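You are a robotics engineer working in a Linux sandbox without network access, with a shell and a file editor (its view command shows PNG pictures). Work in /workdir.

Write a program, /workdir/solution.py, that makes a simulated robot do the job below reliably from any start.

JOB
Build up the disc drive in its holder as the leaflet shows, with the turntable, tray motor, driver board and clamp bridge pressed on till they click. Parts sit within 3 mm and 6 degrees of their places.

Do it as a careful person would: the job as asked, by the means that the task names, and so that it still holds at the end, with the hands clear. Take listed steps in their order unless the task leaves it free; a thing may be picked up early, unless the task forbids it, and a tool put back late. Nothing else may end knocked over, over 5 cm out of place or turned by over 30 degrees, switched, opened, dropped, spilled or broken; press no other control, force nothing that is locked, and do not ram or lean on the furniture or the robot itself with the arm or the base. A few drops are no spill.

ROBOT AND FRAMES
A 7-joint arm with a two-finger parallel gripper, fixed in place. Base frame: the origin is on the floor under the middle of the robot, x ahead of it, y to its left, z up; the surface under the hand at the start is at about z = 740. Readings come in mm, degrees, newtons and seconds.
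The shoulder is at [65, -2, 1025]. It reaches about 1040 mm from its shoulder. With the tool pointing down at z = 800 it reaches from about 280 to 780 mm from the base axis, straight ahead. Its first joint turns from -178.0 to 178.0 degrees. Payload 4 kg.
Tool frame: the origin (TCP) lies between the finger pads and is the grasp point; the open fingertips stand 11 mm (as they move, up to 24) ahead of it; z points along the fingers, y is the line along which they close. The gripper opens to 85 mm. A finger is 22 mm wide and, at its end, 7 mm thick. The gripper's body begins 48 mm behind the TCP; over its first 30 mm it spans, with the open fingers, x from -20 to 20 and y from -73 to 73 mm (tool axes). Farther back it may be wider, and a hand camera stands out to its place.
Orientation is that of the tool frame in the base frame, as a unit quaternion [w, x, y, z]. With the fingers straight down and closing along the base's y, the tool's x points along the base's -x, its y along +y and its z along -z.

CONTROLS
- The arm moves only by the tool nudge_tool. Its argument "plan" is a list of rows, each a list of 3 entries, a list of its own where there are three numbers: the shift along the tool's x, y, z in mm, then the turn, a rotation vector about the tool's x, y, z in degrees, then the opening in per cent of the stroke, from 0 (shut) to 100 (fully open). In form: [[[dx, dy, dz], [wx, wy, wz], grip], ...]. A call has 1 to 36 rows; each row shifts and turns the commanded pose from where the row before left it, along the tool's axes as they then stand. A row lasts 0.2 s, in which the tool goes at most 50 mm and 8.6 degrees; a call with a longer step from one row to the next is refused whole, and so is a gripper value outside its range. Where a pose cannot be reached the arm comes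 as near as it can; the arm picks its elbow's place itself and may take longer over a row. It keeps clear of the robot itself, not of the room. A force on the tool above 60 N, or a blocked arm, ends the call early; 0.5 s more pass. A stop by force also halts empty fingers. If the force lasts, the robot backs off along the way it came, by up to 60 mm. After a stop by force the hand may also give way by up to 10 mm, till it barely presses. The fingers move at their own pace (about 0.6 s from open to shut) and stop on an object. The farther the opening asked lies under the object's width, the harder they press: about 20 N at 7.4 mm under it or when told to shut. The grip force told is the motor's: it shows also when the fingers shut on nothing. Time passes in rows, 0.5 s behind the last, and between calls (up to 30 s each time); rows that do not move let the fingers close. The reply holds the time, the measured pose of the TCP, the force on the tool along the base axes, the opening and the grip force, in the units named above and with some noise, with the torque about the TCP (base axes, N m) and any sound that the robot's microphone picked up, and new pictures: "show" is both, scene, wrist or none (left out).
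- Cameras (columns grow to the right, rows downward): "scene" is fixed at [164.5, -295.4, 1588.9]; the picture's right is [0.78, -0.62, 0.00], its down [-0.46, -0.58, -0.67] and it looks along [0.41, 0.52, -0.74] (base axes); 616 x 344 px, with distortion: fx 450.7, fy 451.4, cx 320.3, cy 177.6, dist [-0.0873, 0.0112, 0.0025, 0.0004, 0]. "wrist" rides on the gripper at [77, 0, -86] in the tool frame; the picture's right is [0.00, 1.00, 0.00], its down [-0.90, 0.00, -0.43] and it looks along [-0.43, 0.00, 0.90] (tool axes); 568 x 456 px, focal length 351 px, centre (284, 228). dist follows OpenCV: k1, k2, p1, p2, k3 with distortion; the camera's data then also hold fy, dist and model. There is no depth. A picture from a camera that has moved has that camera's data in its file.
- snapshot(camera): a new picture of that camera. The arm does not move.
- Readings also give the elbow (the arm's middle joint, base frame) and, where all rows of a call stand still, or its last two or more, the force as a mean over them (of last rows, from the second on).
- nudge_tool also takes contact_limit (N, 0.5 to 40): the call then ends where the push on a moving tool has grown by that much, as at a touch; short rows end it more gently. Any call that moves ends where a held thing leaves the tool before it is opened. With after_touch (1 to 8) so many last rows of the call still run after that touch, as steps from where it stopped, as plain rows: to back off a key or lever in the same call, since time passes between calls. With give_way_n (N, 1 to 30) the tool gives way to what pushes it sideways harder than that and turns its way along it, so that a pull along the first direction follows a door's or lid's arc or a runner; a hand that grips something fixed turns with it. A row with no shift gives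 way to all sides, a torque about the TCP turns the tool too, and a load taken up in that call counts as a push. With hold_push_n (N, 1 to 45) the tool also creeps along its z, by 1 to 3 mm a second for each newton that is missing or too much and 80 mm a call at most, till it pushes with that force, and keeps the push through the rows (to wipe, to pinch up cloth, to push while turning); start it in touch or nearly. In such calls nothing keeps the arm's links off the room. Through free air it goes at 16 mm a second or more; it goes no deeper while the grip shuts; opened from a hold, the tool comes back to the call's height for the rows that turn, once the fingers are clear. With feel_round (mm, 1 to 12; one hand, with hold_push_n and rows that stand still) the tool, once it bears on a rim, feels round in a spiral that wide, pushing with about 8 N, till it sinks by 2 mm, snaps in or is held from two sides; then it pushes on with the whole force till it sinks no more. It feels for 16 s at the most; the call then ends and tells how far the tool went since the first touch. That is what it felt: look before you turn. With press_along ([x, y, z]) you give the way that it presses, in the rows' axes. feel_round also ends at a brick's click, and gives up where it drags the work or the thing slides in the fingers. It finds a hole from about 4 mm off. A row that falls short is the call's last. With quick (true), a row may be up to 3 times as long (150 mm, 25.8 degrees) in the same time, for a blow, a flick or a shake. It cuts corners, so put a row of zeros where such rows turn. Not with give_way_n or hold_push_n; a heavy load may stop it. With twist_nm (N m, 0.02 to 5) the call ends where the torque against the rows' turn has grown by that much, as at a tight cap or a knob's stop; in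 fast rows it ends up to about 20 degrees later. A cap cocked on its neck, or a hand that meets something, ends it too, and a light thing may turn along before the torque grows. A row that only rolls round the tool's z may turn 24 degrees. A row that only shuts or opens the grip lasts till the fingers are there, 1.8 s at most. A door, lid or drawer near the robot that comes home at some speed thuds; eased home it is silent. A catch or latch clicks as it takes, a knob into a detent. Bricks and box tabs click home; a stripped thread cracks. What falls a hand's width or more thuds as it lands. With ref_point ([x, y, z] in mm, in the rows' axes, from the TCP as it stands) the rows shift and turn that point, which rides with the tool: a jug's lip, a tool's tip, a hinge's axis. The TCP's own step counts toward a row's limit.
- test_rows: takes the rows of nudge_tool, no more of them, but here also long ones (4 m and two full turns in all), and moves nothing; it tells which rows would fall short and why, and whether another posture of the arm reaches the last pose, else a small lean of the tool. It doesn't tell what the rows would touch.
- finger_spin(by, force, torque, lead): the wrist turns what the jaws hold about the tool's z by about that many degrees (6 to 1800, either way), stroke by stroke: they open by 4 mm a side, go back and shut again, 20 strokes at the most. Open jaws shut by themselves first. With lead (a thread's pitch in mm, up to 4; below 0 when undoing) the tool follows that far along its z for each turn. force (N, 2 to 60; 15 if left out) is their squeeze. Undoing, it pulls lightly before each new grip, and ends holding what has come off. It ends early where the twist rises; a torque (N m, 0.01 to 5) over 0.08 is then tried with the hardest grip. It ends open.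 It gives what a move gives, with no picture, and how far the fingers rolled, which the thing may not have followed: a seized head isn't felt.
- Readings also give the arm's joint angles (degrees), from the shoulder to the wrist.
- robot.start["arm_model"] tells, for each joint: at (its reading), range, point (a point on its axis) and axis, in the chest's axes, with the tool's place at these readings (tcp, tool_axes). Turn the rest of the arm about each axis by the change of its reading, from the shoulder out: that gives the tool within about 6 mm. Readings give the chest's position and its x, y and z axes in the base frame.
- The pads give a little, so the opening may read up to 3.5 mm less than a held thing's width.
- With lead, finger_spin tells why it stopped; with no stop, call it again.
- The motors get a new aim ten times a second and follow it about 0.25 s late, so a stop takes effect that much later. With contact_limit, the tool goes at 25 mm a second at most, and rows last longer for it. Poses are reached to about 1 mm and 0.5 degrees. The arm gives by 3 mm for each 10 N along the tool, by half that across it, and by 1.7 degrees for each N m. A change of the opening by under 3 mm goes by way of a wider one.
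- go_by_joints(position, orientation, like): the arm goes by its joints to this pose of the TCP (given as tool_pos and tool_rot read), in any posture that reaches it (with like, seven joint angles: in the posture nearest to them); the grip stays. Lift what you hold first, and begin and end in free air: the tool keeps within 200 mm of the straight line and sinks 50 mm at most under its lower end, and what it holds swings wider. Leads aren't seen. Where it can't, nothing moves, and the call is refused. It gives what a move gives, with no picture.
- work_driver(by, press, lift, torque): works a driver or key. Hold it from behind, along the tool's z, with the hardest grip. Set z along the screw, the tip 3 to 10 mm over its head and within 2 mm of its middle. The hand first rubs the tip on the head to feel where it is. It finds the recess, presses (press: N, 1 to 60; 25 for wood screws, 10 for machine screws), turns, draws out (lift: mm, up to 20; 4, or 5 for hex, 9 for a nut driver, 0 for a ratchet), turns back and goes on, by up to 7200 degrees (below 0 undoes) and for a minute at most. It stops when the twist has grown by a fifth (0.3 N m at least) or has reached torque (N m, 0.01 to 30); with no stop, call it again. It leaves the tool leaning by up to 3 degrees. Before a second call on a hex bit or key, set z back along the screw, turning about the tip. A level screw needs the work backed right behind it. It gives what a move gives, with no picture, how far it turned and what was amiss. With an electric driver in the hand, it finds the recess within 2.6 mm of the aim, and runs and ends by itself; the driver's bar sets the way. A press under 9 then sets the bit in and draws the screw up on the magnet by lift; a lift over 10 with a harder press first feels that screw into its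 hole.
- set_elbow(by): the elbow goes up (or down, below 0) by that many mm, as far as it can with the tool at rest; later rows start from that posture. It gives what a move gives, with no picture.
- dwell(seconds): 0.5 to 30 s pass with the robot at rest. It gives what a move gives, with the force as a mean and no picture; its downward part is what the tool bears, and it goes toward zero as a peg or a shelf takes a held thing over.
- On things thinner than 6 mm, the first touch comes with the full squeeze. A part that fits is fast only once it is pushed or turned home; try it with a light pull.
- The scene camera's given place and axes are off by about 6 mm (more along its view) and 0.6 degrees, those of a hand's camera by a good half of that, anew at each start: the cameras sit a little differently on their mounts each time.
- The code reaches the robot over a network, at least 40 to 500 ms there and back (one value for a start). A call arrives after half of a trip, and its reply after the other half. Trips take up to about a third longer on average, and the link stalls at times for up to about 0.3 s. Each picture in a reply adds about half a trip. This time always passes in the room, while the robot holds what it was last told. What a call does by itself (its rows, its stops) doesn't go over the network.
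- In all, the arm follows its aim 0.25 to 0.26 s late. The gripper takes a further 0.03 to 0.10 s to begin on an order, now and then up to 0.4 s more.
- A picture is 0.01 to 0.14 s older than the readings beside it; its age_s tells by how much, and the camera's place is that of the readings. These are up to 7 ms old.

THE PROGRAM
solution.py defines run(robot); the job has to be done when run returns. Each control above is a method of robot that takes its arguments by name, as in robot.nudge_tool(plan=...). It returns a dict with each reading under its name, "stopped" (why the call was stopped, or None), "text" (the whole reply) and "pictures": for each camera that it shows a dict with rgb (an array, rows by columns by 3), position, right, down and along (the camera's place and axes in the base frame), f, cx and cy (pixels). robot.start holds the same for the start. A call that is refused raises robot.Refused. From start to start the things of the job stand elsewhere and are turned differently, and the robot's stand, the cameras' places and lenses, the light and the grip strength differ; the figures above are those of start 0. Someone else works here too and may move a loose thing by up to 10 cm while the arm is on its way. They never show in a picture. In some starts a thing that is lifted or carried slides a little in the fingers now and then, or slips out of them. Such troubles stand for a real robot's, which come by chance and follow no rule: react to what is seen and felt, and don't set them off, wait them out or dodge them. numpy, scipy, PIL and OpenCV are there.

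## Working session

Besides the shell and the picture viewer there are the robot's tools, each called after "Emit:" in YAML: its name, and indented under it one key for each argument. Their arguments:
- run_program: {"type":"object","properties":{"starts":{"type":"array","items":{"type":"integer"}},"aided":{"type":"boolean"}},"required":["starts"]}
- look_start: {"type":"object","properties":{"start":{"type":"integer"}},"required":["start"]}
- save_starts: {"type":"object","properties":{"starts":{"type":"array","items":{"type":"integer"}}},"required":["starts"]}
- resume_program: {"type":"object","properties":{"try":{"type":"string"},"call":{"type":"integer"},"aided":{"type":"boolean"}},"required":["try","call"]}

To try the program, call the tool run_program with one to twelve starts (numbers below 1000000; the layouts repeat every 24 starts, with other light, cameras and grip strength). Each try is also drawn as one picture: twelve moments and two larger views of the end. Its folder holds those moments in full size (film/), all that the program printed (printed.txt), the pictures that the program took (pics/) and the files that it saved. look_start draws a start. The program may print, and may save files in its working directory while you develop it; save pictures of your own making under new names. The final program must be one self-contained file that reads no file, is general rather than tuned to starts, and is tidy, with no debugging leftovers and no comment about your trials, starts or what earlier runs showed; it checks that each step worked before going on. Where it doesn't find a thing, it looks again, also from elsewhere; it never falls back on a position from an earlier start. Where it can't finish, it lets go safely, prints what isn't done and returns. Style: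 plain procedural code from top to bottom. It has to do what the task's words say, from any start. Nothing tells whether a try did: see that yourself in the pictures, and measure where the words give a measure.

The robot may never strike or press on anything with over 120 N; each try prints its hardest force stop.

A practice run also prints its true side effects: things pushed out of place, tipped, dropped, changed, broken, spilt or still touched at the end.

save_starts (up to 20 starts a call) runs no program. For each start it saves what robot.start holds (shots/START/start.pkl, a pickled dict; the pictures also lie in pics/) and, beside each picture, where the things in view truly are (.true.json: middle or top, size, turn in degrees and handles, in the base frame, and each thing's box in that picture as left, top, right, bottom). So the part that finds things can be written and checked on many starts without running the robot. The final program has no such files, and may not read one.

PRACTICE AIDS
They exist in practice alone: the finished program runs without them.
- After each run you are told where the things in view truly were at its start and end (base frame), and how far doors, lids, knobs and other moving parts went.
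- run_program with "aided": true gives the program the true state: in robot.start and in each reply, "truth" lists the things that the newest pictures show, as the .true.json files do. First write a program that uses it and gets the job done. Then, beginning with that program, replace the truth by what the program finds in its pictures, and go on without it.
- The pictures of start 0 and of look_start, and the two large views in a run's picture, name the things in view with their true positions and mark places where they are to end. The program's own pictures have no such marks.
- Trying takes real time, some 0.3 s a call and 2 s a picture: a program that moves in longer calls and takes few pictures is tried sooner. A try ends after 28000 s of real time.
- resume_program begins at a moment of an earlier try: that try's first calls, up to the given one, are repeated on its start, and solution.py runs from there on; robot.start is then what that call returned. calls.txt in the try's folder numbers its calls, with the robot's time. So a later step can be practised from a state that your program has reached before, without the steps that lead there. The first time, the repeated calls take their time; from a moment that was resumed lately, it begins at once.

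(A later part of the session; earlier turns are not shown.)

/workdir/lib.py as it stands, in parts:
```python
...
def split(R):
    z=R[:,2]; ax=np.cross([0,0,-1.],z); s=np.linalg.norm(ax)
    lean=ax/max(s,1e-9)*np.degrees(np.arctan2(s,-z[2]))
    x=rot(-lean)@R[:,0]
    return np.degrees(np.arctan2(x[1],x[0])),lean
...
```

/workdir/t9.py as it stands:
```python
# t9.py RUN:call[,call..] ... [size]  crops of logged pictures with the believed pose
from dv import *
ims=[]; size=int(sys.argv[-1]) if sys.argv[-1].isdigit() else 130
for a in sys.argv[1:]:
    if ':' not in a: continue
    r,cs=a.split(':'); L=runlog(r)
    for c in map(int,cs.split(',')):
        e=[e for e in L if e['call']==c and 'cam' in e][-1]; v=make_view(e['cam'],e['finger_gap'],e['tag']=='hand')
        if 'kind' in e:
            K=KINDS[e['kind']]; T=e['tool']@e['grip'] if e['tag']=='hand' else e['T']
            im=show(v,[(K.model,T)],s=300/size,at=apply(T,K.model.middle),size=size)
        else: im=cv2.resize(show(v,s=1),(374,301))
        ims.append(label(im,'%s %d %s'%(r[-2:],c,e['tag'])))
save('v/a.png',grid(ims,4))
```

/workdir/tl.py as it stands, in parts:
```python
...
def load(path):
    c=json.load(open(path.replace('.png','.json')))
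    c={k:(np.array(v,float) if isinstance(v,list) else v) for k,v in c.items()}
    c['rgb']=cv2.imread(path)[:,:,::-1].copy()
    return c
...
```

Emit:
run_program:
  starts: [56,57,61,52,64,49,62,63,66,67,51,55]

```text
start 56: the simulator could not run this start; take another

start 57: the simulator could not run this start; take another

start 61: the simulator could not run this start; take another

start 52: the program ran to its end; ended at 549 s after 194 calls; force stops 0; side effects: none; picture: runs/026_start52/film.png
truly, at the start (base frame, mm): orange damper middle [584.0, 391.0, 748.0], turned 37.0 degrees; orange damper middle [360.0, 97.0, 745.0], turned -50.0 degrees; blue damper middle [431.0, 69.0, 745.0], turned 78.0 degrees; blue damper middle [450.0, 242.0, 745.0], turned 133.0 degrees; motor deck middle [530.0, 528.0, 755.0], turned -62.0 degrees; guide rod middle [783.0, 426.0, 747.0], turned -166.0 degrees; guide rod middle [490.0, 306.0, 742.0], turned 56.0 degrees; laser sled middle [805.0, -13.0, 748.0], turned 50.0 degrees; large gear middle [776.0, 347.0, 746.0], turned 153.0 degrees; double gear middle [731.0, 120.0, 757.0], turned -128.0 degrees; disc clamper middle [421.0, 190.0, 749.0], turned -108.0 degrees; turntable middle [651.0, -61.0, 752.0], turned 64.0 degrees; tray motor middle [652.0, 85.0, 757.0], turned 51.0 degrees; driver board middle [730.0, 38.0, 762.0], turned -90.0 degrees; clamp bridge middle [745.0, 514.0, 762.0], turned -91.0 degrees; red plug middle [525.0, -106.0, 746.0], turned 90.0 degrees
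truly, at the end (base frame, mm): motor deck middle [645.0, 300.0, 768.0], turned -90.0 degrees; guide rod middle [783.0, 426.0, 747.0], turned -166.0 degrees; guide rod middle [665.0, 317.0, 767.0], turned 90.0 degrees; laser sled middle [805.0, -13.0, 748.0], turned 50.0 degrees; large gear middle [776.0, 347.0, 746.0], turned 153.0 degrees; double gear middle [731.0, 120.0, 757.0], turned -128.0 degrees; disc clamper middle [421.0, 190.0, 749.0], turned -108.0 degrees; turntable middle [651.0, -61.0, 752.0], turned 64.0 degrees; tray motor middle [652.0, 85.0, 757.0], turned 51.0 degrees; driver board middle [730.0, 38.0, 762.0], turned -90.0 degrees; clamp bridge middle [745.0, 514.0, 762.0], turned -91.0 degrees; drive frame middle [620.0, 300.0, 770.0], turned -90.0 degrees; parts board middle [645.0, 95.0, 751.0], turned -90.0 degrees; parts board middle [680.0, 515.0, 749.0], turned -91.0 degrees; white plug middle [566.0, -92.0, 746.0], turned 90.0 degrees; disc drive leaflet middle [934.0, 302.0, 873.0], turned -90.0 degrees
Trying again: the blue damper is no longer where it was seen
Stopped, because the guide rod cannot be reached. Not built in: guide rod, laser sled, turntable, large gear, tray motor, double gear, driver board, clamp bridge, disc clamper.

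start 64: the program did not end by itself; ended at 79 s after 32 calls; force stops 0; side effects: none; picture: runs/026_start64/film.png
truly, at the start (base frame, mm): orange damper middle [738.0, -57.0, 749.0], turned -135.0 degrees; orange damper middle [477.0, 276.0, 745.0], turned 87.0 degrees; blue damper middle [788.0, 76.0, 745.0], turned -173.0 degrees; blue damper middle [482.0, 44.0, 745.0], turned 98.0 degrees; motor deck middle [528.0, 535.0, 763.0], turned -54.0 degrees; guide rod middle [641.0, 122.0, 750.0], turned 45.0 degrees; guide rod middle [508.0, -12.0, 747.0], turned -63.0 degrees; laser sled middle [605.0, -101.0, 748.0], turned -68.0 degrees; large gear middle [820.0, 9.0, 746.0], turned -66.0 degrees; double gear middle [404.0, 132.0, 749.0], turned -51.0 degrees; disc clamper middle [753.0, 198.0, 749.0], turned -147.0 degrees; turntable middle [759.0, 347.0, 746.0], turned 114.0 degrees; tray motor middle [468.0, 152.0, 750.0], turned 153.0 degrees; driver board middle [730.0, -12.0, 762.0], turned -90.0 degrees; clamp bridge middle [656.0, 478.0, 762.0], turned -91.0 degrees
truly, at the end (base frame, mm): orange damper middle [738.0, -57.0, 749.0], turned -135.0 degrees; orange damper middle [477.0, 276.0, 745.0], turned 87.0 degrees; blue damper middle [788.0, 76.0, 745.0], turned -173.0 degrees; blue damper middle [482.0, 44.0, 745.0], turned 98.0 degrees; motor deck middle [528.0, 535.0, 763.0], turned -54.0 degrees; guide rod middle [641.0, 122.0, 750.0], turned 45.0 degrees; guide rod middle [508.0, -12.0, 747.0], turned -63.0 degrees; laser sled middle [605.0, -101.0, 748.0], turned -68.0 degrees; large gear middle [820.0, 9.0, 746.0], turned -66.0 degrees; double gear middle [404.0, 132.0, 749.0], turned -51.0 degrees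; disc clamper middle [753.0, 198.0, 749.0], turned -147.0 degrees; tray motor middle [468.0, 152.0, 750.0], turned 153.0 degrees; driver board middle [730.0, -12.0, 762.0], turned -90.0 degrees; clamp bridge middle [656.0, 478.0, 762.0], turned -91.0 degrees; drive frame middle [620.0, 250.0, 770.0], turned -90.0 degrees; parts board middle [645.0, 45.0, 751.0], turned -90.0 degrees

start 49: the simulator could not run this start; take another

start 62: the simulator could not run this start; take another

start 63: the simulator could not run this start; take another

start 66: the program ran to its end; ended at 1536 s after 388 calls; force stops 0; side effects: none; picture: runs/026_start66/film.png
truly, at the start (base frame, mm): orange damper middle [788.0, -175.0, 745.0], turned 74.0 degrees; orange damper middle [463.0, -11.0, 753.0], turned 173.0 degrees; blue damper middle [735.0, 93.0, 745.0], turned 83.0 degrees; blue damper middle [745.0, -120.0, 745.0], turned -163.0 degrees; motor deck middle [516.0, 457.0, 759.0], turned 49.0 degrees; guide rod middle [475.0, -61.0, 750.0], turned -25.0 degrees; guide rod middle [587.0, -74.0, 750.0], turned -11.0 degrees; laser sled middle [433.0, 34.0, 749.0], turned -49.0 degrees; large gear middle [408.0, 219.0, 746.0], turned 15.0 degrees; double gear middle [733.0, 145.0, 749.0], turned 168.0 degrees; disc clamper middle [695.0, -179.0, 749.0], turned -158.0 degrees; turntable middle [403.0, -129.0, 746.0], turned -81.0 degrees; tray motor middle [601.0, 30.0, 757.0], turned -162.0 degrees; driver board middle [668.0, -88.0, 762.0], turned -85.0 degrees; clamp bridge middle [687.0, 360.0, 762.0], turned -97.0 degrees; red plug middle [475.0, -256.0, 746.0], turned 90.0 degrees
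truly, at the end (base frame, mm): motor deck middle [594.0, 151.0, 768.0], turned -90.0 degrees; guide rod middle [614.0, 168.0, 767.0], turned -90.0 degrees; guide rod middle [614.0, 134.0, 767.0], turned -90.0 degrees; laser sled middle [613.0, 151.0, 771.0], turned -90.0 degrees; large gear middle [511.0, 121.0, 754.0], turned -6.0 degrees; double gear middle [512.0, 147.0, 757.0], turned -113.0 degrees; disc clamper middle [566.0, 151.0, 795.0], turned -148.0 degrees; tray motor middle [512.0, 170.0, 758.0], turned -23.0 degrees; driver board middle [512.0, 195.0, 762.0], turned -90.0 degrees; clamp bridge middle [566.0, 151.0, 792.0], turned -90.0 degrees; drive frame middle [570.0, 151.0, 770.0], turned -90.0 degrees; parts board middle [578.0, -38.0, 751.0], turned -85.0 degrees; parts board middle [623.0, 368.0, 749.0], turned -97.0 degrees; disc drive leaflet middle [883.0, 153.0, 873.0], turned -91.0 degrees; white plug middle [516.0, -242.0, 746.0], turned 90.0 degrees; orange plug middle [598.0, -240.0, 746.0], turned 90.0 degrees
Trying again: the laser sled is not seen in its seat
The drive is built up.

start 67: the program ran to its end; ended at 852 s after 346 calls; force stops 0; side effects: none; picture: runs/026_start67/film.png
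truly, at the start (base frame, mm): orange damper middle [440.0, -130.0, 745.0], turned -28.0 degrees; orange damper middle [521.0, -31.0, 753.0], turned -73.0 degrees; blue damper middle [553.0, -147.0, 753.0], turned -21.0 degrees; blue damper middle [379.0, -151.0, 745.0], turned -90.0 degrees; motor deck middle [465.0, 260.0, 764.0], turned -52.0 degrees; guide rod middle [756.0, -168.0, 742.0], turned -108.0 degrees; guide rod middle [556.0, -265.0, 742.0], turned -51.0 degrees; laser sled middle [726.0, 90.0, 748.0], turned -59.0 degrees; large gear middle [426.0, 132.0, 746.0], turned 175.0 degrees; double gear middle [424.0, 62.0, 749.0], turned 80.0 degrees; disc clamper middle [479.0, -173.0, 757.0], turned 47.0 degrees; turntable middle [718.0, 198.0, 746.0], turned -76.0 degrees; tray motor middle [732.0, 25.0, 750.0], turned 70.0 degrees; driver board middle [680.0, -162.0, 762.0], turned -90.0 degrees; clamp bridge middle [558.0, 346.0, 762.0], turned -69.0 degrees; white plug middle [516.0, -292.0, 746.0], turned 90.0 degrees
truly, at the end (base frame, mm): motor deck middle [594.0, 100.0, 768.0], turned -90.0 degrees; guide rod middle [615.0, 83.0, 767.0], turned -90.0 degrees; guide rod middle [614.0, 117.0, 767.0], turned 90.0 degrees; laser sled middle [614.0, 101.0, 771.0], turned -90.0 degrees; large gear middle [512.0, 70.0, 754.0], turned 164.0 degrees; double gear middle [512.0, 97.0, 757.0], turned 161.0 degrees; disc clamper middle [565.0, 100.0, 795.0], turned 68.0 degrees; turntable middle [566.0, 100.0, 777.0], turned -86.0 degrees; tray motor middle [512.0, 120.0, 758.0], turned 160.0 degrees; driver board middle [512.0, 145.0, 762.0], turned -90.0 degrees; clamp bridge middle [566.0, 100.0, 792.0], turned -90.0 degrees; drive frame middle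 [570.0, 100.0, 770.0], turned -90.0 degrees; parts board middle [595.0, -105.0, 751.0], turned -90.0 degrees; parts board middle [497.0, 323.0, 749.0], turned -69.0 degrees; disc drive leaflet middle [879.0, 100.0, 873.0], turned -90.0 degrees; white plug middle [516.0, -292.0, 746.0], turned 90.0 degrees
The drive is built up.

start 51: the program ran to its end; ended at 1141 s after 410 calls; force stops 0; side effects: none; picture: runs/026_start51/film.png
truly, at the start (base frame, mm): orange damper middle [426.0, 177.0, 745.0], turned -114.0 degrees; orange damper middle [451.0, -105.0, 745.0], turned 96.0 degrees; blue damper middle [789.0, -30.0, 745.0], turned 104.0 degrees; blue damper middle [644.0, 52.0, 753.0], turned -61.0 degrees; motor deck middle [385.0, 425.0, 759.0], turned -173.0 degrees; guide rod middle [737.0, 171.0, 742.0], turned -112.0 degrees; guide rod middle [440.0, 43.0, 742.0], turned 135.0 degrees; laser sled middle [619.0, -125.0, 752.0], turned 178.0 degrees; large gear middle [372.0, -11.0, 746.0], turned 32.0 degrees; double gear middle [395.0, 272.0, 749.0], turned -176.0 degrees; disc clamper middle [743.0, 225.0, 749.0], turned -135.0 degrees; turntable middle [689.0, -99.0, 746.0], turned 148.0 degrees; tray motor middle [748.0, 110.0, 750.0], turned -64.0 degrees; driver board middle [680.0, -12.0, 762.0], turned -90.0 degrees; clamp bridge middle [583.0, 466.0, 762.0], turned -88.0 degrees; drive frame middle [570.0, 250.0, 770.0], turned -90.0 degrees
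truly, at the end (base frame, mm): motor deck middle [594.0, 250.0, 768.0], turned -90.0 degrees; guide rod middle [615.0, 233.0, 767.0], turned -90.0 degrees; guide rod middle [614.0, 267.0, 767.0], turned 91.0 degrees; laser sled middle [615.0, 250.0, 771.0], turned -89.0 degrees; large gear middle [512.0, 220.0, 754.0], turned 43.0 degrees; double gear middle [512.0, 247.0, 757.0], turned -116.0 degrees; disc clamper middle [566.0, 251.0, 795.0], turned -164.0 degrees; tray motor middle [512.0, 269.0, 758.0], turned -24.0 degrees; driver board middle [512.0, 295.0, 762.0], turned -89.0 degrees; clamp bridge middle [566.0, 250.0, 792.0], turned -90.0 degrees; drive frame middle [570.0, 250.0, 770.0], turned -90.0 degrees; parts board middle [596.0, 45.0, 751.0], turned -90.0 degrees; parts board middle [518.0, 464.0, 749.0], turned -88.0 degrees; white plug middle [516.0, -142.0, 746.0], turned 90.0 degrees; disc drive leaflet middle [886.0, 262.0, 873.0], turned -90.0 degrees; orange plug middle [595.0, -140.0, 746.0], turned 73.0 degrees
Trying again: the blue damper is no longer where it was seen
The drive is built up.

start 55: the simulator could not run this start; take another
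```

```bash
cd /workdir; df -h . | tail -1; free -m; ls runs | grep 026; ls runs/026_start64; cat runs/026_start64/printed.txt; tail -3 runs/026_start64/calls.txt; cat runs/026_start64/say.txt | tail -3; du -sh runs; cat /sys/fs/cgroup/memory.max /sys/fs/cgroup/memory.events /sys/fs/cgroup/memory.peak 2>/dev/null; ./sm2.sh 026_start5 026_start6 | cut -c1-200
```

```text
/dev/vda        252G   18G   65G  21% /
               total        used        free      shared  buff/cache   available
Mem:            3987         389        2613          13        1232        3597
Swap:              0           0           0
026_start49
026_start51
026_start52
026_start55
026_start56
026_start57
026_start61
026_start62
026_start63
026_start64
026_start66
026_start67
calls.txt
film
film.png
pics
printed.txt
say.txt
solution.py
30 75.2 s nudge_tool
31 77.6 s nudge_tool
32 79.1 s set_elbow
16G	runs
== runs/026_start51
56 damper s.78 (790,-30,745) t0 c2 seat l8>8 !57 blue damper is no longer where it was seen
129 deck s.71 (385,426,759) t12 c0 seat l12>0 p8 p0 ok?0.77
200 sled s.49 (619,-125,752) t23 c3 ASIDE l30>16
attempts 17 406:1134/471 seated 0.69 0.50 [-0.63 0.66 0.14] [-
== runs/026_start52
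56 damper s.72 (431,68,745) t0 c2 seat l8>8 !58 blue damper is no longer where it was seen
108 damper s.61 (584,390,748) t20 c0 ASIDE l12>8
165 rod s.69 (490,306,742) t0 c0 seat l0>0 dn-1 p0 ok?True !190 TROUBLE guide rod cannot be reached
attempts 8 190:526/209 TROUBLE the guide rod cannot be reache
== runs/026_start55
== runs/026_start56
attempts 0 32:82/67 frame [570.04 150.24 748. ] -89.97 2 spot
== runs/026_start57
== runs/026_start61
== runs/026_start62
== runs/026_start63
== runs/026_start64
== runs/026_start66
99 damper s.82 (463,-11,753) t0 c12 seat l55>55 ok?0.67 by joints [-15.6, 38.3, -37.1, 108.5, -145.8, -36.3, 169.2]
123 deck s.75 (516,457,760) t11 c1 seat l11>0 ok?0.77
192 sled s.42 (433,34,750) t9 c14 seat l10>16 p2 p1 ok?0.17 !211 laser sled is not seen in its seat
attempts 16 384:1525/427 seated 0.72 0.56 [-0.82 0.02 0.07] [ 
== runs/026_start67
116 deck s.73 (465,260,764) t13 c1 seat l13>0 ok?0.80
attempts 15 342:845/268 seated 0.70 0.53 [ 0.2 -0.48 0.23] [0.Traceback (most recent call last):
  File "<stdin>", line 22, in <module>
NameError: name 'l' is not defined
Traceback (most recent call last):
  File "<stdin>", line 22, in <module>
NameError: name 'l' is not defined
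Traceback (most recent call last):
  File "<stdin>", line 22, in <module>
NameError: name 'l' is not defined
Traceback (most recent call last):
  File "<stdin>", line 22, in <module>
NameError: name 'l' is not defined
Traceback (most recent call last):
  File "<stdin>", line 22, in <module>
NameError: name 'l' is not defined
Traceback (most recent call last):
  File "<stdin>", line 22, in <module>
NameError: name 'l' is not defined
```

```bash
cd /workdir; dmesg 2>/dev/null | grep -i -E "out of memory|killed process" | tail -8 | cut -c1-220; cat src/3_fit.py
```

```text
# ---------------------------------------------------------------- fitting models to pictures

state = Record()


def camera_pose(view):
    return shifted(view.given, -state.offset) @ state.mount


def pixels(view, points):
    """Where points given in the camera's frame appear."""
    return view.centre + view.focal * points[..., :2] / np.maximum(points[..., 2:], 1)


def project(view, points):
    return pixels(view, apply(inv(camera_pose(view)), points))


def rays(view, uv):
    """Directions in the base frame of the rays through pixels."""
    flat = (np.asarray(uv, float) - view.centre) / view.focal
    return np.concatenate([flat, np.ones_like(flat[..., :1])], -1) @ camera_pose(view)[:3, :3].T


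def on_level(view, uv, z):
    """The points at height z that pixels show."""
    eye, d = camera_pose(view)[:3, 3], rays(view, uv)
    return eye + d * (z - eye[2]) / np.minimum(d[..., 2:], -0.05)


def sample(image, uv, border=cv2.BORDER_REPLICATE):
    uv = uv.astype(np.float32)
    return cv2.remap(image, uv[..., 0], uv[..., 1], cv2.INTER_LINEAR, borderMode=border)


def is_clear(view, uv):
    """Which pixels lie inside the picture and are not covered by the hand."""
    height, width = view.clear.shape
    ij = np.clip(np.round(uv), 0, [width - 1, height - 1]).astype(int)
    return view.clear[ij[..., 1], ij[..., 0]] > 0


def without(mask, view, part, margin):
    """A copy of a mask with a part's outline, and `margin` pixels round it, taken out."""
    hull = cv2.convexHull(np.round(project(view, apply(part.T, part.kind.model.points)).clip(-9999, 9999)).astype(np.int32))
    return cv2.polylines(cv2.fillConvexPoly(mask.copy(), hull, 0), [hull], True, 0, 2 * margin)


def blank_out(view, thing):
    """Takes a thing out of all that is read from a view."""
    view.clear = without(view.clear, view, thing, 4)
    view.edges, view.maps = view.edges * view.clear, {}


def edge_field(image):
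    """For each pixel a complex number: how clear its edge is (0 to 1), at twice the angle of its normal."""
    slope = (cv2.Sobel(image, -1, 1, 0) + 1j * cv2.Sobel(image, -1, 0, 1)) / 8
    field = (slope ** 2).sum(2) / (image.mean(2) + 10)
    return field / (abs(field) + 0.5)


def make_view(picture, gap, holding=False):
    """A picture of the hand camera, with a mask of what the fingers leave in sight."""
    u, _, vt = np.linalg.svd(np.array([picture['right'], picture['down'], picture['along']]).T)
    view = Record(given=pose(picture['position'], u @ vt), focal=picture['f'], shades=None, maps={}, shows_change=False,
                  centre=np.array([picture['cx'], picture['cy']]) - 0.5,
                  image=cv2.GaussianBlur(picture['rgb'].astype(np.float32), (0, 0), 0.6))
    view.clear = np.pad(np.ones(np.subtract(view.image.shape[:2], 6), np.uint8), 3)
    to_camera = inv(CAMERA_IN_TOOL @ state.mount)
    for s in finger_shapes(gap + 1.0 * holding):
        corners = s.low + np.array(list(np.ndindex(2, 2, 2))) * (s.high - s.low)
        if holding and s.high[2] > fingertip(gap) - 1:
            corners[:, 0] = s.high[0]
        hull = cv2.convexHull(np.round(pixels(view, apply(to_camera, corners))).astype(np.int32))
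        cv2.fillConvexPoly(view.clear, hull, 0)
        cv2.polylines(view.clear, [hull], True, 0, 1 if holding else state.hand_margin)
    view.edges = (edge_field(view.image) * view.clear).astype(np.complex64)
    return view


def visible_edges(model, T, view, covers=()):
    """The edge points that a view shows: in the camera's frame, as pixels, and their normals in the picture."""
    camera = camera_pose(view)
    M = inv(camera) @ T
    eye = inv(M)[:3, 3]
    points, tangents = outline(model, eye)
    seen = apply(M, points)
    uv = pixels(view, seen)
    along = pixels(view, seen + 0.1 * tangents @ M[:3, :3].T) - uv
    i = np.flatnonzero(is_clear(view, uv) & (seen[:, 2] > 20) & (norm(along, axis=1) * seen[:, 2] > 0.03 * view.focal))
    i = i[~blocked(model, points[i], eye)]
    for thing in covers:
        if may_hide(thing, apply(T, points[::7]), camera[:3, 3]):
            back = inv(thing.T)
            i = i[~blocked(thing.kind.model, apply(back @ T, points[i]), apply(back, camera[:3, 3]), 0.4)]
    along = unit(along[i])
    return seen[i], uv[i], np.c_[-along[:, 1], along[:, 0]]


def find_edges(view, uv, normals, reach):
    """Looks along each normal for a strong, near edge: its distance in pixels and its weight (0 to 1)."""
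    s = np.arange(-np.ceil(reach) - 1, np.ceil(reach) + 1.01, 0.5)
    line = uv[:, None] + s[:, None] * normals[:, None]
    across = np.c_[normals[:, 1], -normals[:, 0]][:, None]
    profile = sum(sample(view.image, line + k * across) for k in (-1, 0, 1)) / 3
    slope = norm(profile[:, 2:] - profile[:, :-2], axis=2)
    contrast = slope / np.sqrt(profile[:, 1:-1].mean(2) + 10)
    weight = contrast ** 2 / (contrast ** 2 + 0.36)
    peak = (slope[:, 1:-1] >= slope[:, :-2]) & (slope[:, 1:-1] > slope[:, 2:])
    merit = peak * (weight * np.sqrt(np.minimum(contrast, 4)))[:, 1:-1] * np.exp(-(s[2:-2] / reach) ** 2)
    row, j = np.arange(len(uv)), merit.argmax(1)
    a, b, c = slope[row, j], slope[row, j + 1], slope[row, j + 2]
    found = peak[row, j]
    distance = s[j + 2] + 0.25 * (a - c) / np.minimum(a - 2 * b + c, -1e-6)
    return np.where(found, distance, reach), found * weight[row, j + 1]


def shifted_sums(image, uv, weights, reach):
    """Weighted sums of an image's pixels, for every common shift of up to `reach` pixels."""
    windows = np.lib.stride_tricks.sliding_window_view(image, (2 * reach + 1,) * 2)
    u, v = np.round(uv).astype(int).T - reach
    inside = (u >= 0) & (v >= 0) & (u < windows.shape[1]) & (v < windows.shape[0])
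    return np.tensordot(weights[inside].astype(image.dtype), windows[v[inside], u[inside]], 1).real


def shift_scores(view, uv, normals, reach, most=150):
    """How well edge points meet the picture's edges, on average, for every common shift."""
    some = slice(None, None, 1 + len(uv) // most)
    wanted = (normals[some, 0] - 1j * normals[some, 1]) ** 2
    return shifted_sums(view.edges, uv[some], wanted / (len(wanted) + 5), reach)


def common_shift(view, uv, normals, reach):
    """The shift and zoom that bring edge points best onto the picture's edges, as distances along the normals."""
    spread, zooms = uv - uv.mean(0), np.linspace(-0.05, 0.05, 11)
    scores = np.array([shift_scores(view, uv + z * spread, normals, reach, 400) for z in zooms])
    k, v, u = np.unravel_index(scores.argmax(), scores.shape)
    return (normals * (zooms[k] * spread + [u - reach, v - reach])).sum(1)


def fit(model, T, views, reaches, slack=(20, 20, 20, 40, 40, 40), axes=None, covers=(), calibrate=False):
    """Moves a model until its edges lie on those in the views; gives the new pose.

    reaches: how many pixels to search in each round. slack: how far the pose may be off, as shifts along
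    and turns about the axes of the pose `axes`. With calibrate, the camera's mount is fitted as well.
    """
    axes = pose(apply(T, model.middle)) if axes is None else axes
    stiffness = np.r_[1 / np.square(slack), [0.05] * 3 + [100] * 3 if calibrate else [1e12] * 6]
    moved = np.zeros(12)
    degree = np.pi / 180
    for reach in reaches:
        A, b = np.diag(stiffness), -stiffness * moved
        for view in views:
            seen, uv, normals = visible_edges(model, T, view, covers)
            if len(seen) < 6:
                continue
            if reach > 8:
                distance, weight = common_shift(view, uv, normals, reach), np.full(len(uv), 0.1)
            else:
                distance, weight = find_edges(view, uv, normals, reach)
                weight = weight / (1 + (distance / max(reach / 2.5, 0.6)) ** 2) ** 2
            pull = view.focal / seen[:, 2:] * np.c_[normals, -(normals * seen[:, :2]).sum(1) / seen[:, 2]]
            M = inv(axes) @ camera_pose(view)
            turned = pull @ M[:3, :3].T
            J = np.c_[turned, degree * np.cross(apply(M, seen), turned), -pull, -degree * np.cross(seen, pull)]
            A += J.T @ (J * weight[:, None])
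            b += J.T @ (weight * distance)
        change = np.linalg.solve(A, b)
        moved += change
        T = axes @ pose(change[:3], rot(*change[3:6])) @ inv(axes) @ T
        if calibrate:
            state.mount = state.mount @ pose(change[6:9], rot(*change[9:]))
    return T


def edge_support(model, T, view, covers=()):
    """The share of the model's edges that a view confirms, and how many edge points it shows."""
    _, uv, normals = visible_edges(model, T, view, covers)
    if len(uv) < 6:
        return 0.0, 0
    distance, weight = find_edges(view, uv, normals, 1.5)
    return float(np.mean(weight * np.exp(-0.5 * (distance / 0.8) ** 2))), len(uv)


def shapes_at(model, T, view, uv, covers=()):
    """The pixels that nothing else covers, and the model's shape that each of them shows (-1 for none)."""
    uv = uv[is_clear(view, uv)]
    eye, directions = camera_pose(view)[:3, 3], rays(view, uv)
    depth = cast(model, apply(inv(T), eye), directions @ T[:3, :3])
    nearest, shown = depth.min(1), np.full(len(uv), True)
    for thing in covers:
        if may_hide(thing, apply(T, model.points[::7]), eye):
            other = cast(thing.kind.model, apply(inv(thing.T), eye), directions @ thing.T[:3, :3], 0.4).min(1)
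            shown &= (nearest <= other) | (nearest == np.inf)
    return uv[shown], np.where(nearest < np.inf, depth.argmin(1), -1)[shown]
```

```bash
cd /workdir; cat dv.py; cat t32.py; grep -n "sled" runs/026_start66/say.txt | cut -c1-200; grep -E '^(19[0-9]|2[0-3][0-9]):' runs/026_start66/say.txt | cut -c1-170
```

```text
"""dev helpers: loads src/*.py into this namespace"""
import glob,pickle,json,time,sys,os
from tl import grid,save
for _f in sorted(glob.glob('/workdir/src/[0-9]*.py')): exec(compile(open(_f).read(),_f,'exec'))
np.set_printoptions(precision=2,suppress=True,linewidth=160)
def reset(h=None):
    state.offset=np.zeros(3); state.mount=np.eye(4) if h is None else pose(h[:3],rot(*h[3:])); state.hand_margin=12; state.leaflet=[]
def mount6(): return np.r_[state.mount[:3,3],rotvec(state.mount[:3,:3])]
def desc(T): return '(%.2f %.2f %.2f yaw %.1f tilt %.1f)'%(*T[:3,3],heading(T[:3,0]),angle_between(T[:3,2],UP))
def show(view,items=(),s=3,at=None,size=120,gam=0.7,mask=False):
    im=(255*(view.image/255.)**gam).astype(np.uint8)
    if mask: im[view.clear==0,0]=160
    im=cv2.resize(im,None,fx=s,fy=s,interpolation=cv2.INTER_CUBIC)
    for k,(m,T) in enumerate(items):
        for u in visible_edges(m,T,view)[1]: cv2.circle(im,tuple(np.round((u+0.5)*s-0.5).astype(int)),1 if s>2.5 else 0,[(255,0,255),(0,255,0),(255,255,0)][k%3] if len(items)<4 else (255,0,255),-1)
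    if at is not None:
        c=(project(view,at)+0.5)*s
        im=cv2.getRectSubPix(im,(int(size*s)//2*2+1,int(size*s)//2*2+1),(float(round(c[0])),float(round(c[1]))))
    return im
SETS=[0,1,2,4,5,8,9,11,12,13,15,16,18]
def data(s): return pickle.load(open(glob.glob(f'/workdir/runs/01[01]_start{s}/log.pkl')[0],'rb'))
KINDS={s.kind.name:s.kind for s in STEPS}
def frame_truth(TR): return np.array([t for t in TR if t['name']=='drive frame'][0]['centre'][:2]+[748.])
def setup(s):
    L,TR=data(s); reset(); state.offset,state.mount,F=pickle.load(open('/workdir/v/cal.pkl','rb'))[s]; state.hand_margin=4
    return L,TR,F
def V_(r): return make_view(r['cam'],r['finger_gap'])
def label(im,t):
    im=np.ascontiguousarray(im); cv2.putText(im,t,(2,12),0,0.42,(255,255,0),1); return im
def perr(K,A,B):
    d=norm(apply(A,K.model.middle)-apply(B,K.model.middle))
    a=angle_between(A[:3,2],B[:3,2]); a=min(a,180-a) if K.reversible else a
    if K.turns is not ROUND: b=abs(wrap(heading(A[:3,0])-heading(B[:3,0]))); a=max(a,min(b,180-b) if len(K.turns)==2 else b)
    return d,a
def scene(s):
    L,TR,F=setup(s); state.table_z=F[2,3]-8
    V=[V_(r) for r in L[1:13]]; state.table_shade=table_shade(V); state.ground=bare_ground()
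    f=f'/workdir/v/fix{s}.pkl'
    if not os.path.exists(f): pickle.dump([find_fixture(K,V,(280,-350),(1000,680),[Record(T=F)]).T for K in(GREY_BOARD,DARK_BOARD)]+[find_leaflet(V,(280,-350),(1050,680))[0].T],open(f,'wb'))
    fx=[Record(kind=K,T=T) for K,T in zip((FRAME,GREY_BOARD,DARK_BOARD,LEAFLET),[F]+pickle.load(open(f,'rb')))]
    state.ground=bare_ground()
    for t in fx: add_to_ground(t)
    state.leaflet=fx[3:]; state.boards=fx[1:3]; state.placed=[]; state.frame=fx[0]; state.covers=fx[:2]; state.fixtures=fx
    return L,TR,F,V
def runlog(r):
    L,S=pickle.load(open(glob.glob(f'/workdir/runs/{r}/log.pkl')[0],'rb'))
    state.offset,state.mount,state.table_z,state.table_shade=S['offset'],S['mount'],S['table_z'],S['shade']; state.hand_margin=4
    state.frame=Record(kind=FRAME,T=S['frame']); state.boards=[Record(kind=GREY_BOARD if 'grey' in n else DARK_BOARD,T=T) for n,T in S['boards']]
    state.ground=bare_ground()
    for t in [state.frame]+state.boards: add_to_ground(t)
    state.leaflet=[Record(kind=LEAFLET,T=T) for T in S.get('leaflet',[])]; [add_to_ground(t) for t in state.leaflet]; state.covers=[state.frame]+state.boards[:1]; state.placed=[]
    return L
# t32.py RUN:call:placed ... : obstacle maps and grip plans at logged finds
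from dv import *
ims=[]
for a in sys.argv[1:]:
    r,c,n=a.split(':'); c=int(c); L=runlog(r); S=pickle.load(open(f'runs/{r}/log.pkl','rb'))[1]
    state.ground.tall=np.repeat(np.repeat(np.float64(S['tall']),4,0),4,1)[:state.ground.heights.shape[0],:state.ground.heights.shape[1]]
    state.ground.heights=np.maximum(state.ground.heights,cv2.erode(state.ground.tall,np.ones((25,25))))
    for st in STEPS[:int(n)]: add_to_ground(Record(kind=st.kind,T=seat_of(st)))
    e=[e for e in L if e['call']==c and e['tag']=='found'][-1]; K=KINDS[e['kind']]; p=apply(e['T'],K.model.middle)
    V=[V_(x) for x in L if x['call']<=c and 'cam' in x and norm(x['tool'][:2,3]-p[:2])<110 and x['tool'][2,3]<900][-3:]
    part=Record(kind=K,T=e['T'],views=V); H=unknown_heights(part,V)
    g0=Record(low=p[:2]-110,cell=0.6); g0=make_grid(p[:2]-110,p[:2]+110,0.6)
    im=np.dstack([onto_grid(V[1],V[1].image[...,k].copy(),g0,748) for k in range(3)]); ims.append(np.uint8(255*(im/255)**0.7))
    h=np.uint8(np.clip((on_grid(state.ground,H,g0.xy)-740)*4,0,255)); h=np.dstack([h]*3)
    state.failed_grips=[]; state.free_spot=np.array([370,230,740.]); t=time.time(); g=choose_grip(K,part,seat_of(STEPS[int(n)]))
    P=apply(g.start,hand_points(g.width+2*g.spare,g.width)); hit=on_grid(state.ground,H,P)>P[:,2]
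    for q,b in zip(P,hit):
        if b or q[2]<p[2]+8: cv2.circle(h,tuple(np.int32((q[:2]-g0.low)/0.6)),1,(255,0,0) if b else (0,255,0),-1)
    ims.append(h); print(a,'seat' if g.to_seat else 'ASIDE','c%.1f w%.0f/%d lean %.0f'%(g.cost,g.width,g.spare,norm(split_turn(g.start)[1])),(g.at-[0,0,fingertip(g.width)]).round(1),'hits',hit.sum(),'%.0fs'%(time.time()-t))
save('v/a.png',grid(ims,4))
77:192:817/279 laser sled 0.42 [433.24  34.36 750.06] tilt 8.63 cost 14.35 True 21.60 1.60 0 (-47.37 [ 9.95  2.36 -0.  ]) (-90.00 [16.03  0.02 -0.  ])
88:211:913/281 MISHAP the laser sled is not seen in its seat
89:219:958/317 laser sled 0.69 [617.69 151.8  769.66] tilt 0.00 cost 1.84 True 21.60 6 0 (90.04 [ 8.    0.01 -0.  ]) (90.00 [ 8.03  0.02 -0.  ])
192:817/279 laser sled 0.42 [433.24  34.36 750.06] tilt 8.63 cost 14.35 True 21.60 1.60 0 (-47.37 [ 9.95  2.36 -0.  ]) (-90.00 [16.03  0.02 -0.  ])
193:850/279 before grip 0.41
197:859/279 down False [-0.31  0.2   0.11]
198:861/279 shut 22.50 [0.9, -0.6, -0.9]
198:861/279 in hand 22.50 0.56 [0.31 0.3  0.01]
200:869/280 in hand 22.50 0.50 [0.01 0.01 0.01]
205:879/280 lowered [ 1.51 -0.41  2.33] [0.4, 0.0, 0.2]
206:882/280 pushed 6 [ 1.31 -0.31  2.13] [-0.3, 0.8, 5.5]
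207:900/280    >> the tool went since the first touch: [2.1, 1.4, -1.3]
207:900/280 pushed 8 [3.31 0.99 0.83] [-1.4, -4.1, 7.1]
211:913/281 seated 0.17 0.06 [-0.2  -0.17  0.26] [0.92 0.21 0.42]
211:913/281 MISHAP the laser sled is not seen in its seat
219:958/317 laser sled 0.69 [617.69 151.8  769.66] tilt 0.00 cost 1.84 True 21.60 6 0 (90.04 [ 8.    0.01 -0.  ]) (90.00 [ 8.03  0.02 -0.  ])
220:981/317 before grip 0.44
225:991/317 down False [-0.24 -0.19  1.52]
226:993/317 shut 21.80 [-0.2, 0.2, 0.3]
226:993/318 in hand 21.80 0.62 [-0.16  0.03  0.  ]
228:998/318 in hand 21.80 0.57 [-0.02 -0.17 -0.01]
233:1009/318 lowered [-0.37 -0.06 -1.07] [0.6, 0.1, 1.1]
236:1018/319 seated 0.70 0.52 [-0.73 -0.34  0.58] [ 1.76 -1.13  0.21]
236:1018/319 ---- checkpoint 8
```

```bash
cd /workdir; ls shots | tr '\n' ' '; python - <<'P'
import json,glob,numpy as np
for s in sorted(int(d.split('/')[-1]) for d in glob.glob('shots/*')):
    seen={}
    for f in glob.glob(f'shots/{s}/pics/*.true.json'):
        d=json.load(open(f)); d=d if isinstance(d,list) else d.get('things') or d.get('truth') or list(d.values())[0]
        for t in d:
            c=t.get('centre') or t.get('middle')
            if c is None: continue
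            r=np.hypot(c[0]-65,c[1])
            if r>730 and 'leaflet' not in t['name'] and 'plug' not in t['name'] and 'parts board' not in t['name']: seen[(t['name'],tuple(np.round(c)))]='%s r%.0f z%.0f a%.0f'%(t['name'],r,c[2],(t.get('turn',t.get('yaw',0))+90-np.degrees(np.arctan2(c[1],c[0]-65))+90)%180-90)
    print(s,'; '.join(seen.values()))
P
cat t25.py
```

```text
0 1 10 11 12 13 14 15 16 17 18 19 2 3 4 5 6 7 8 9 0 motor deck r734 z765 a-47; turntable r738 z746 a-0; clamp bridge r786 z762 a-39
1 orange damper r819 z745 a45; laser sled r812 z748 a-12; clamp bridge r767 z762 a-66
2 
3 
4 guide rod r835 z747 a73; laser sled r740 z748 a-39; large gear r791 z746 a37; clamp bridge r852 z762 a-38
5 clamp bridge r754 z762 a-30
6 orange damper r800 z745 a2
7 
8 
9 double gear r800 z749 a-32
10 clamp bridge r771 z762 a-51
11 orange damper r736 z745 a-44; orange damper r748 z745 a-22; large gear r779 z746 a-43
12 
13 blue damper r782 z747 a70; large gear r779 z746 a-24; driver board r739 z762 a3; clamp bridge r819 z762 a-24
14 clamp bridge r732 z762 a-24
15 large gear r794 z746 a-46
16 large gear r755 z746 a23; turntable r776 z746 a-3; clamp bridge r760 z762 a-40
17 blue damper r755 z745 a1; laser sled r735 z748 a-56
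18 orange damper r744 z745 a-2
19 
# offline: plans for dampers lying in the frame
from dv import *
L,TR,F,V=scene(12); state.survey=V; state.free_spot=find_free_spot(); state.failed_grips=[]
import dv; dv.unknown_heights=lambda p,v: state.ground.heights
K=BLUE_DAMPER; st=STEPS[0]
cases=[((51,-72),30,90),((53,-73.5),90,90),((51.5,0),0,90),((53.5,-30),90,90),((16,-66),20,90),((10,-73.5),90,90),((46.5,68),0,90),((51.8,-73.8),0,0),((51.8,30),0,0),((16,-73.8),0,0),((-36,-58),0,90),((48,-20),0,0)]
for xy,yaw,tilt in cases[int(sys.argv[1])::2]:
    t=time.time(); R=rot(z=yaw)@rot(x=tilt)
    T=F@pose((*xy,0),R)@pose(-K.model.middle); T=shifted(T,UP*(F[2,3]-apply(T,K.model.points)[:,2].min()))
    g=choose_grip(K,Record(kind=K,T=T,views=[]),F@st.seat)
    print(xy,yaw,tilt,'NONE' if g is None else '%s c%.1f w%.0f/%d lean %.0f>%.0f at %s%s'%('seat' if g.to_seat else 'ASIDE',g.cost,g.width,g.spare,norm(split_turn(g.start)[1]),norm(split_turn(g.end@inv(g.in_hand))[1]),(g.at-[0,0,fingertip(g.width)]).round(1),'' if g.to_seat else ' res %.0f drop %.0f'%(tilt_of(K,g.end),apply(g.end,K.model.points)[:,2].min()-state.table_z)),'%.0fs'%(time.time()-t),flush=True)
```

```bash
cd /workdir; grep -E '^(18[0-9]|19[0-9]):' runs/026_start52/say.txt | cut -c1-170; python t9.py 026_start52:188,189,190 160 2>&1 | tail -2
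```

```text
180:478/166 lowered [0.48 0.55 2.45] [-0.7, 0.0, -0.3]
181:481/166 pushed 6 [ 1.28 -0.05  0.05] [-1.2, -0.6, 5.5]
184:488/166 seated True
184:488/166 ---- checkpoint 6
190:526/209 TROUBLE the guide rod cannot be reached
```

View /workdir/v/a.png

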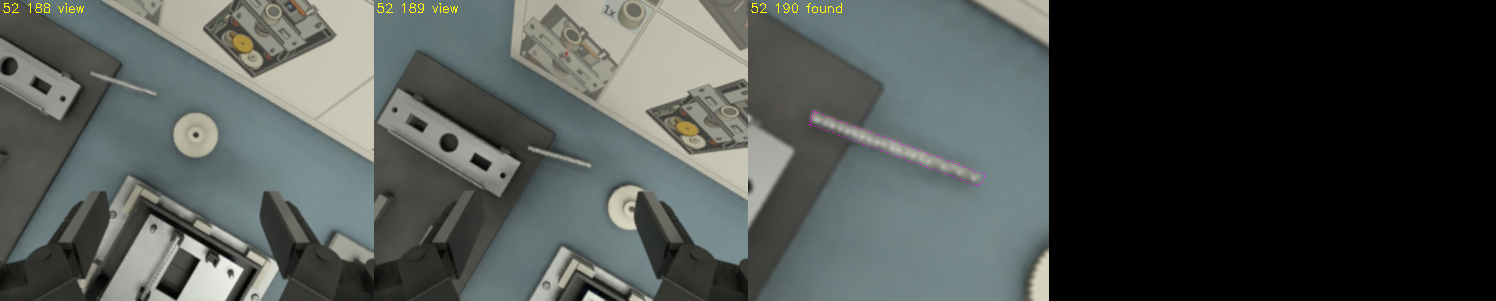

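```bash
cd /workdir; sed -n 1,177p src/1_geometry.py; grep -n "\.image\|\.edges\|\.shades\|\.maps" src/*.py dbg.py dv.py x2.py | cut -c1-110
```

```text
"""Builds up the disc drive in its holder, in the order of the leaflet.

Every part is described by a few boxes and cylinders. These models are fitted to the edges in the
hand camera's pictures: to find the parts, to see how one sits in the fingers, and to check it in
its seat. Lengths are in mm, angles in degrees, poses are 4 x 4 matrices in the base frame.
"""
import re
from contextlib import suppress
from functools import lru_cache
from itertools import product
from types import SimpleNamespace as Record

import cv2
import numpy as np
from scipy.spatial.transform import Rotation

inv = np.linalg.inv
norm = np.linalg.norm


# ---------------------------------------------------------------- geometry

def rot(x=0.0, y=0.0, z=0.0):
    """Rotation matrix of a rotation vector."""
    return cv2.Rodrigues(np.radians([x, y, z]))[0]


def rotvec(R):
    return Rotation.from_matrix(R).as_rotvec(degrees=True)


def pose(p=(0, 0, 0), R=np.eye(3)):
    T = np.eye(4)
    T[:3, :3], T[:3, 3] = R, p
    return T


def apply(T, points):
    return np.asarray(points, float) @ T[:3, :3].T + T[:3, 3]


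def shifted(T, by):
    return pose(by) @ T


def unit(v):
    return v / np.maximum(norm(v, axis=-1, keepdims=True), 1e-9)


def wrap(angle):
    return (angle + 180) % 360 - 180


def heading(v):
    return np.degrees(np.arctan2(v[1], v[0]))


def angle_between(a, b):
    return np.degrees(np.arccos(np.clip(unit(a) @ unit(b), -1, 1)))


def turn_onto(a, b):
    """The smallest rotation vector that takes direction a to direction b."""
    return unit(np.cross(a, b)) * angle_between(a, b)


def is_near(A, B, distance, angle):
    """Whether two poses lie within a distance and an angle of each other."""
    return norm(A[:3, 3] - B[:3, 3]) < distance and np.sum(A[:3, :3] * B[:3, :3]) > 1 + 2 * np.cos(np.radians(angle))


UP = np.array([0.0, 0.0, 1.0])
DOWNWARD = rot(x=180)


# ---------------------------------------------------------------- models of boxes and cylinders

def box(x, y, size_x, size_y, z0, z1, colour=None):
    return Record(form='box', low=np.array([x - size_x / 2, y - size_y / 2, z0]),
                  high=np.array([x + size_x / 2, y + size_y / 2, z1]), colour=colour)


def cylinder(x, y, radius, z0, z1, colour=None, top_radius=None):
    bounds = box(x, y, *[2 * (top_radius or radius)] * 2, z0, z1)
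    return Record(form='cylinder', x=x, y=y, z0=z0, z1=z1, r0=radius, r1=top_radius or radius, colour=colour,
                  low=bounds.low, high=bounds.high)


def disc(x, y, radius, z, colour=None):
    """A round hole or mark in a level face."""
    return cylinder(x, y, radius, z - 0.02, z + 0.02, colour)


def patch(x, y, size_x, size_y, z, colour=None):
    """A square hole or mark in a level face."""
    return box(x, y, size_x, size_y, z - 0.02, z + 0.02, colour)


def make_model(shapes, step):
    """Points along the shapes' edges, `step` apart, and the shapes as arrays for ray casting."""
    points, tangents, flanks = [], [], []
    boxes = [s for s in shapes if s.form == 'box']
    cylinders = [s for s in shapes if s.form == 'cylinder']
    for s in boxes:
        size = s.high - s.low
        for axis in np.flatnonzero(size > 0.1):
            n = max(1, round(size[axis] / step))
            along = np.outer((np.arange(n) + 0.5) / n, np.eye(3)[axis])
            for corner in np.ndindex(2, 2, 2):
                if corner[axis] == 0 and (corner[2] or size[2] > 0.1):
                    points.append(s.low + (along + corner) * size)
                    tangents.append(np.tile(np.eye(3)[axis], (n, 1)))
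    for s in cylinders:
        height = s.z1 - s.z0
        for z, r in [(s.z1, s.r1), (s.z0, s.r0)][:2 if height > 0.1 else 1]:
            a = np.linspace(0, 2 * np.pi, max(8, round(2 * np.pi * r / step)), endpoint=False)
            points.append(np.c_[s.x + r * np.cos(a), s.y + r * np.sin(a), z + 0 * a])
            tangents.append(np.c_[-np.sin(a), np.cos(a), 0 * a])
        n = round(height / step)
        for t in (np.arange(n) + 0.5) / max(n, 1):
            flanks.append((s.x, s.y, s.z0 + t * height, s.r0 + t * (s.r1 - s.r0), (s.r1 - s.r0) / height))
    points = np.vstack(points)
    low, high = points.min(0), points.max(0)
    lows, highs = np.float32([(s.low, s.high) for s in boxes + cylinders]).transpose(1, 2, 0)[..., None]
    return Record(points=points, tangents=np.vstack(tangents), flanks=np.reshape(flanks, (-1, 5)),
                  lows=lows, highs=highs, round=slice(len(boxes), None),
                  colours=[s.colour for s in boxes + cylinders], middle=(low + high) / 2,
                  corners=low + np.array(list(np.ndindex(2, 2, 2))) * (high - low))


def cast(model, origins, directions, shrink=0.0):
    """For each ray and shape: how far along the ray the shape begins (inf if it is missed)."""
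    o = np.float32(origins).reshape(-1, 3).T
    d = np.float32(np.where(abs(directions) < 1e-7, 1e-7, directions)).reshape(-1, 3).T
    low, high = model.lows + np.float32(shrink), model.highs - np.float32(shrink)
    enter, leave = np.float32(0), np.where((low < high).all(0), np.float32(np.inf), np.float32(-1))
    for axis in range(3):
        a, b = (low[axis] - o[axis]) / d[axis], (high[axis] - o[axis]) / d[axis]
        enter, leave = np.maximum(enter, np.minimum(a, b)), np.minimum(leave, np.maximum(a, b))
    low, high = low[:, model.round], high[:, model.round]
    x, y = (low[:2] + high[:2]) / 2 - o[:2, None]
    square = d[0] ** 2 + d[1] ** 2
    nearest = (x * d[0] + y * d[1]) / square
    half = np.sqrt(np.maximum((high[0] - low[0]) ** 2 / 4 - (x * d[1] - y * d[0]) ** 2 / square, 0) / square)
    enter[model.round] = np.maximum(enter[model.round], nearest - half)
    leave[model.round] = np.minimum(leave[model.round], nearest + half)
    return np.where(enter < leave, enter, np.inf).T


def may_hide(thing, points, eye):
    """Whether a thing's bounding box comes between some of the points and an eye."""
    back, corners = inv(thing.T), thing.kind.model.corners
    points, eye = apply(back, points), apply(back, eye)
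    a, b = (corners[[0, -1], None] - points) / (eye - points + 1e-9)
    return (np.maximum(np.minimum(a, b).max(1), 0) < np.maximum(a, b).min(1)).any()


def blocked(model, points, eye, shrink=0.12):
    """Which points the model hides from an eye (all in the model's frame)."""
    return (cast(model, points, eye - points, shrink) < 1).any(1)


def outline(model, eye):
    """The model's edge points and tangents, with its cylinders' contours as seen from an eye."""
    centre, radius, slope = model.flanks[:, :3], model.flanks[:, 3:4], model.flanks[:, 4:]
    to_eye = eye - centre
    cosine = (radius + slope * to_eye[:, 2:])[:, 0] / np.maximum(np.hypot(to_eye[:, 0], to_eye[:, 1]), 1e-6)
    real = abs(cosine) < 0.97
    points, tangents = [model.points], [model.tangents]
    for side in (1, -1):
        a = np.arctan2(to_eye[:, 1], to_eye[:, 0]) + side * np.arccos(np.clip(cosine, -1, 1))
        outward = np.c_[np.cos(a), np.sin(a), 0 * a]
        points.append((centre + outward * radius)[real])
        tangents.append((outward * slope + UP)[real])
    return np.vstack(points), np.vstack(tangents)


src/3_fit.py:52:    view.edges, view.maps = view.edges * view.clear, {}
src/3_fit.py:68:    view.clear = np.pad(np.ones(np.subtract(view.image.shape[:2], 6), np.uint8), 3)
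src/3_fit.py:77:    view.edges = (edge_field(view.image) * view.clear).astype(np.complex64)
src/3_fit.py:105:    profile = sum(sample(view.image, line + k * across) for k in (-1, 0, 1)) / 3
src/3_fit.py:130:    return shifted_sums(view.edges, uv[some], wanted / (len(wanted) + 5), reach)
src/4_find.py:35:    values = np.vstack([shades(view.image[view.clear > 0][::20]) for view in views])
src/4_find.py:46:    if view.shades is None:
src/4_find.py:47:        view.shades = toned_down(shades(view.image) - state.table_shade)
src/4_find.py:48:        table = (abs(view.shades[..., 0]) < 0.06) & (view.shades[..., 2] > -0.8)
src/4_find.py:50:            view.shades[..., 2] -= np.median(view.shades[table, 2])
src/4_find.py:51:    if colour not in view.maps:
src/4_find.py:53:        excess = (view.shades - np.clip(view.shades, low, high)) / np.float32(COLOUR_SLACK)
src/4_find.py:56:            round_about = shades(cv2.medianBlur(view.image.astype(np.uint8), 19).astype(np.fl
src/4_find.py:57:            warmer, _, lighter = np.moveaxis(shades(view.image) - round_about, -1, 0)
src/4_find.py:61:            match[view.image.max(2) > 243] = 0.6
src/4_find.py:62:        view.maps[colour] = (match * view.clear).astype(np.float32)
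src/4_find.py:63:    return view.maps[colour]
src/4_find.py:73:    new, old = (shades(cv2.GaussianBlur(image, (0, 0), 0.8) + 8) for image in (view.image, sa
src/4_find.py:219:    strip = shades(sample(view.image, uv)) * [10, 10, 5]
src/7_look.py:158:        view.maps, view.shows_change = dict.fromkeys(COLOURS, change_map(view, before, 10 if
src/7_look.py:162:        view.maps = {}
src/8_job.py:180:        lights = [shades(sample(view.image, project(view, points)))[..., 2].mean(1) for view 
dbg.py:35:            return ('view', dict(given=o.given, focal=o.focal, centre=o.centre, clear=np.packbits(o.
dbg.py:41:            v = Record(**p[1], shades=None, maps={}, shows_change=False); v.image = np.float32(v.ima
dbg.py:42:            v.edges = (edge_field(v.image) * v.clear).astype(np.complex64); return v
dv.py:11:    im=(255*(view.image/255.)**gam).astype(np.uint8)
```

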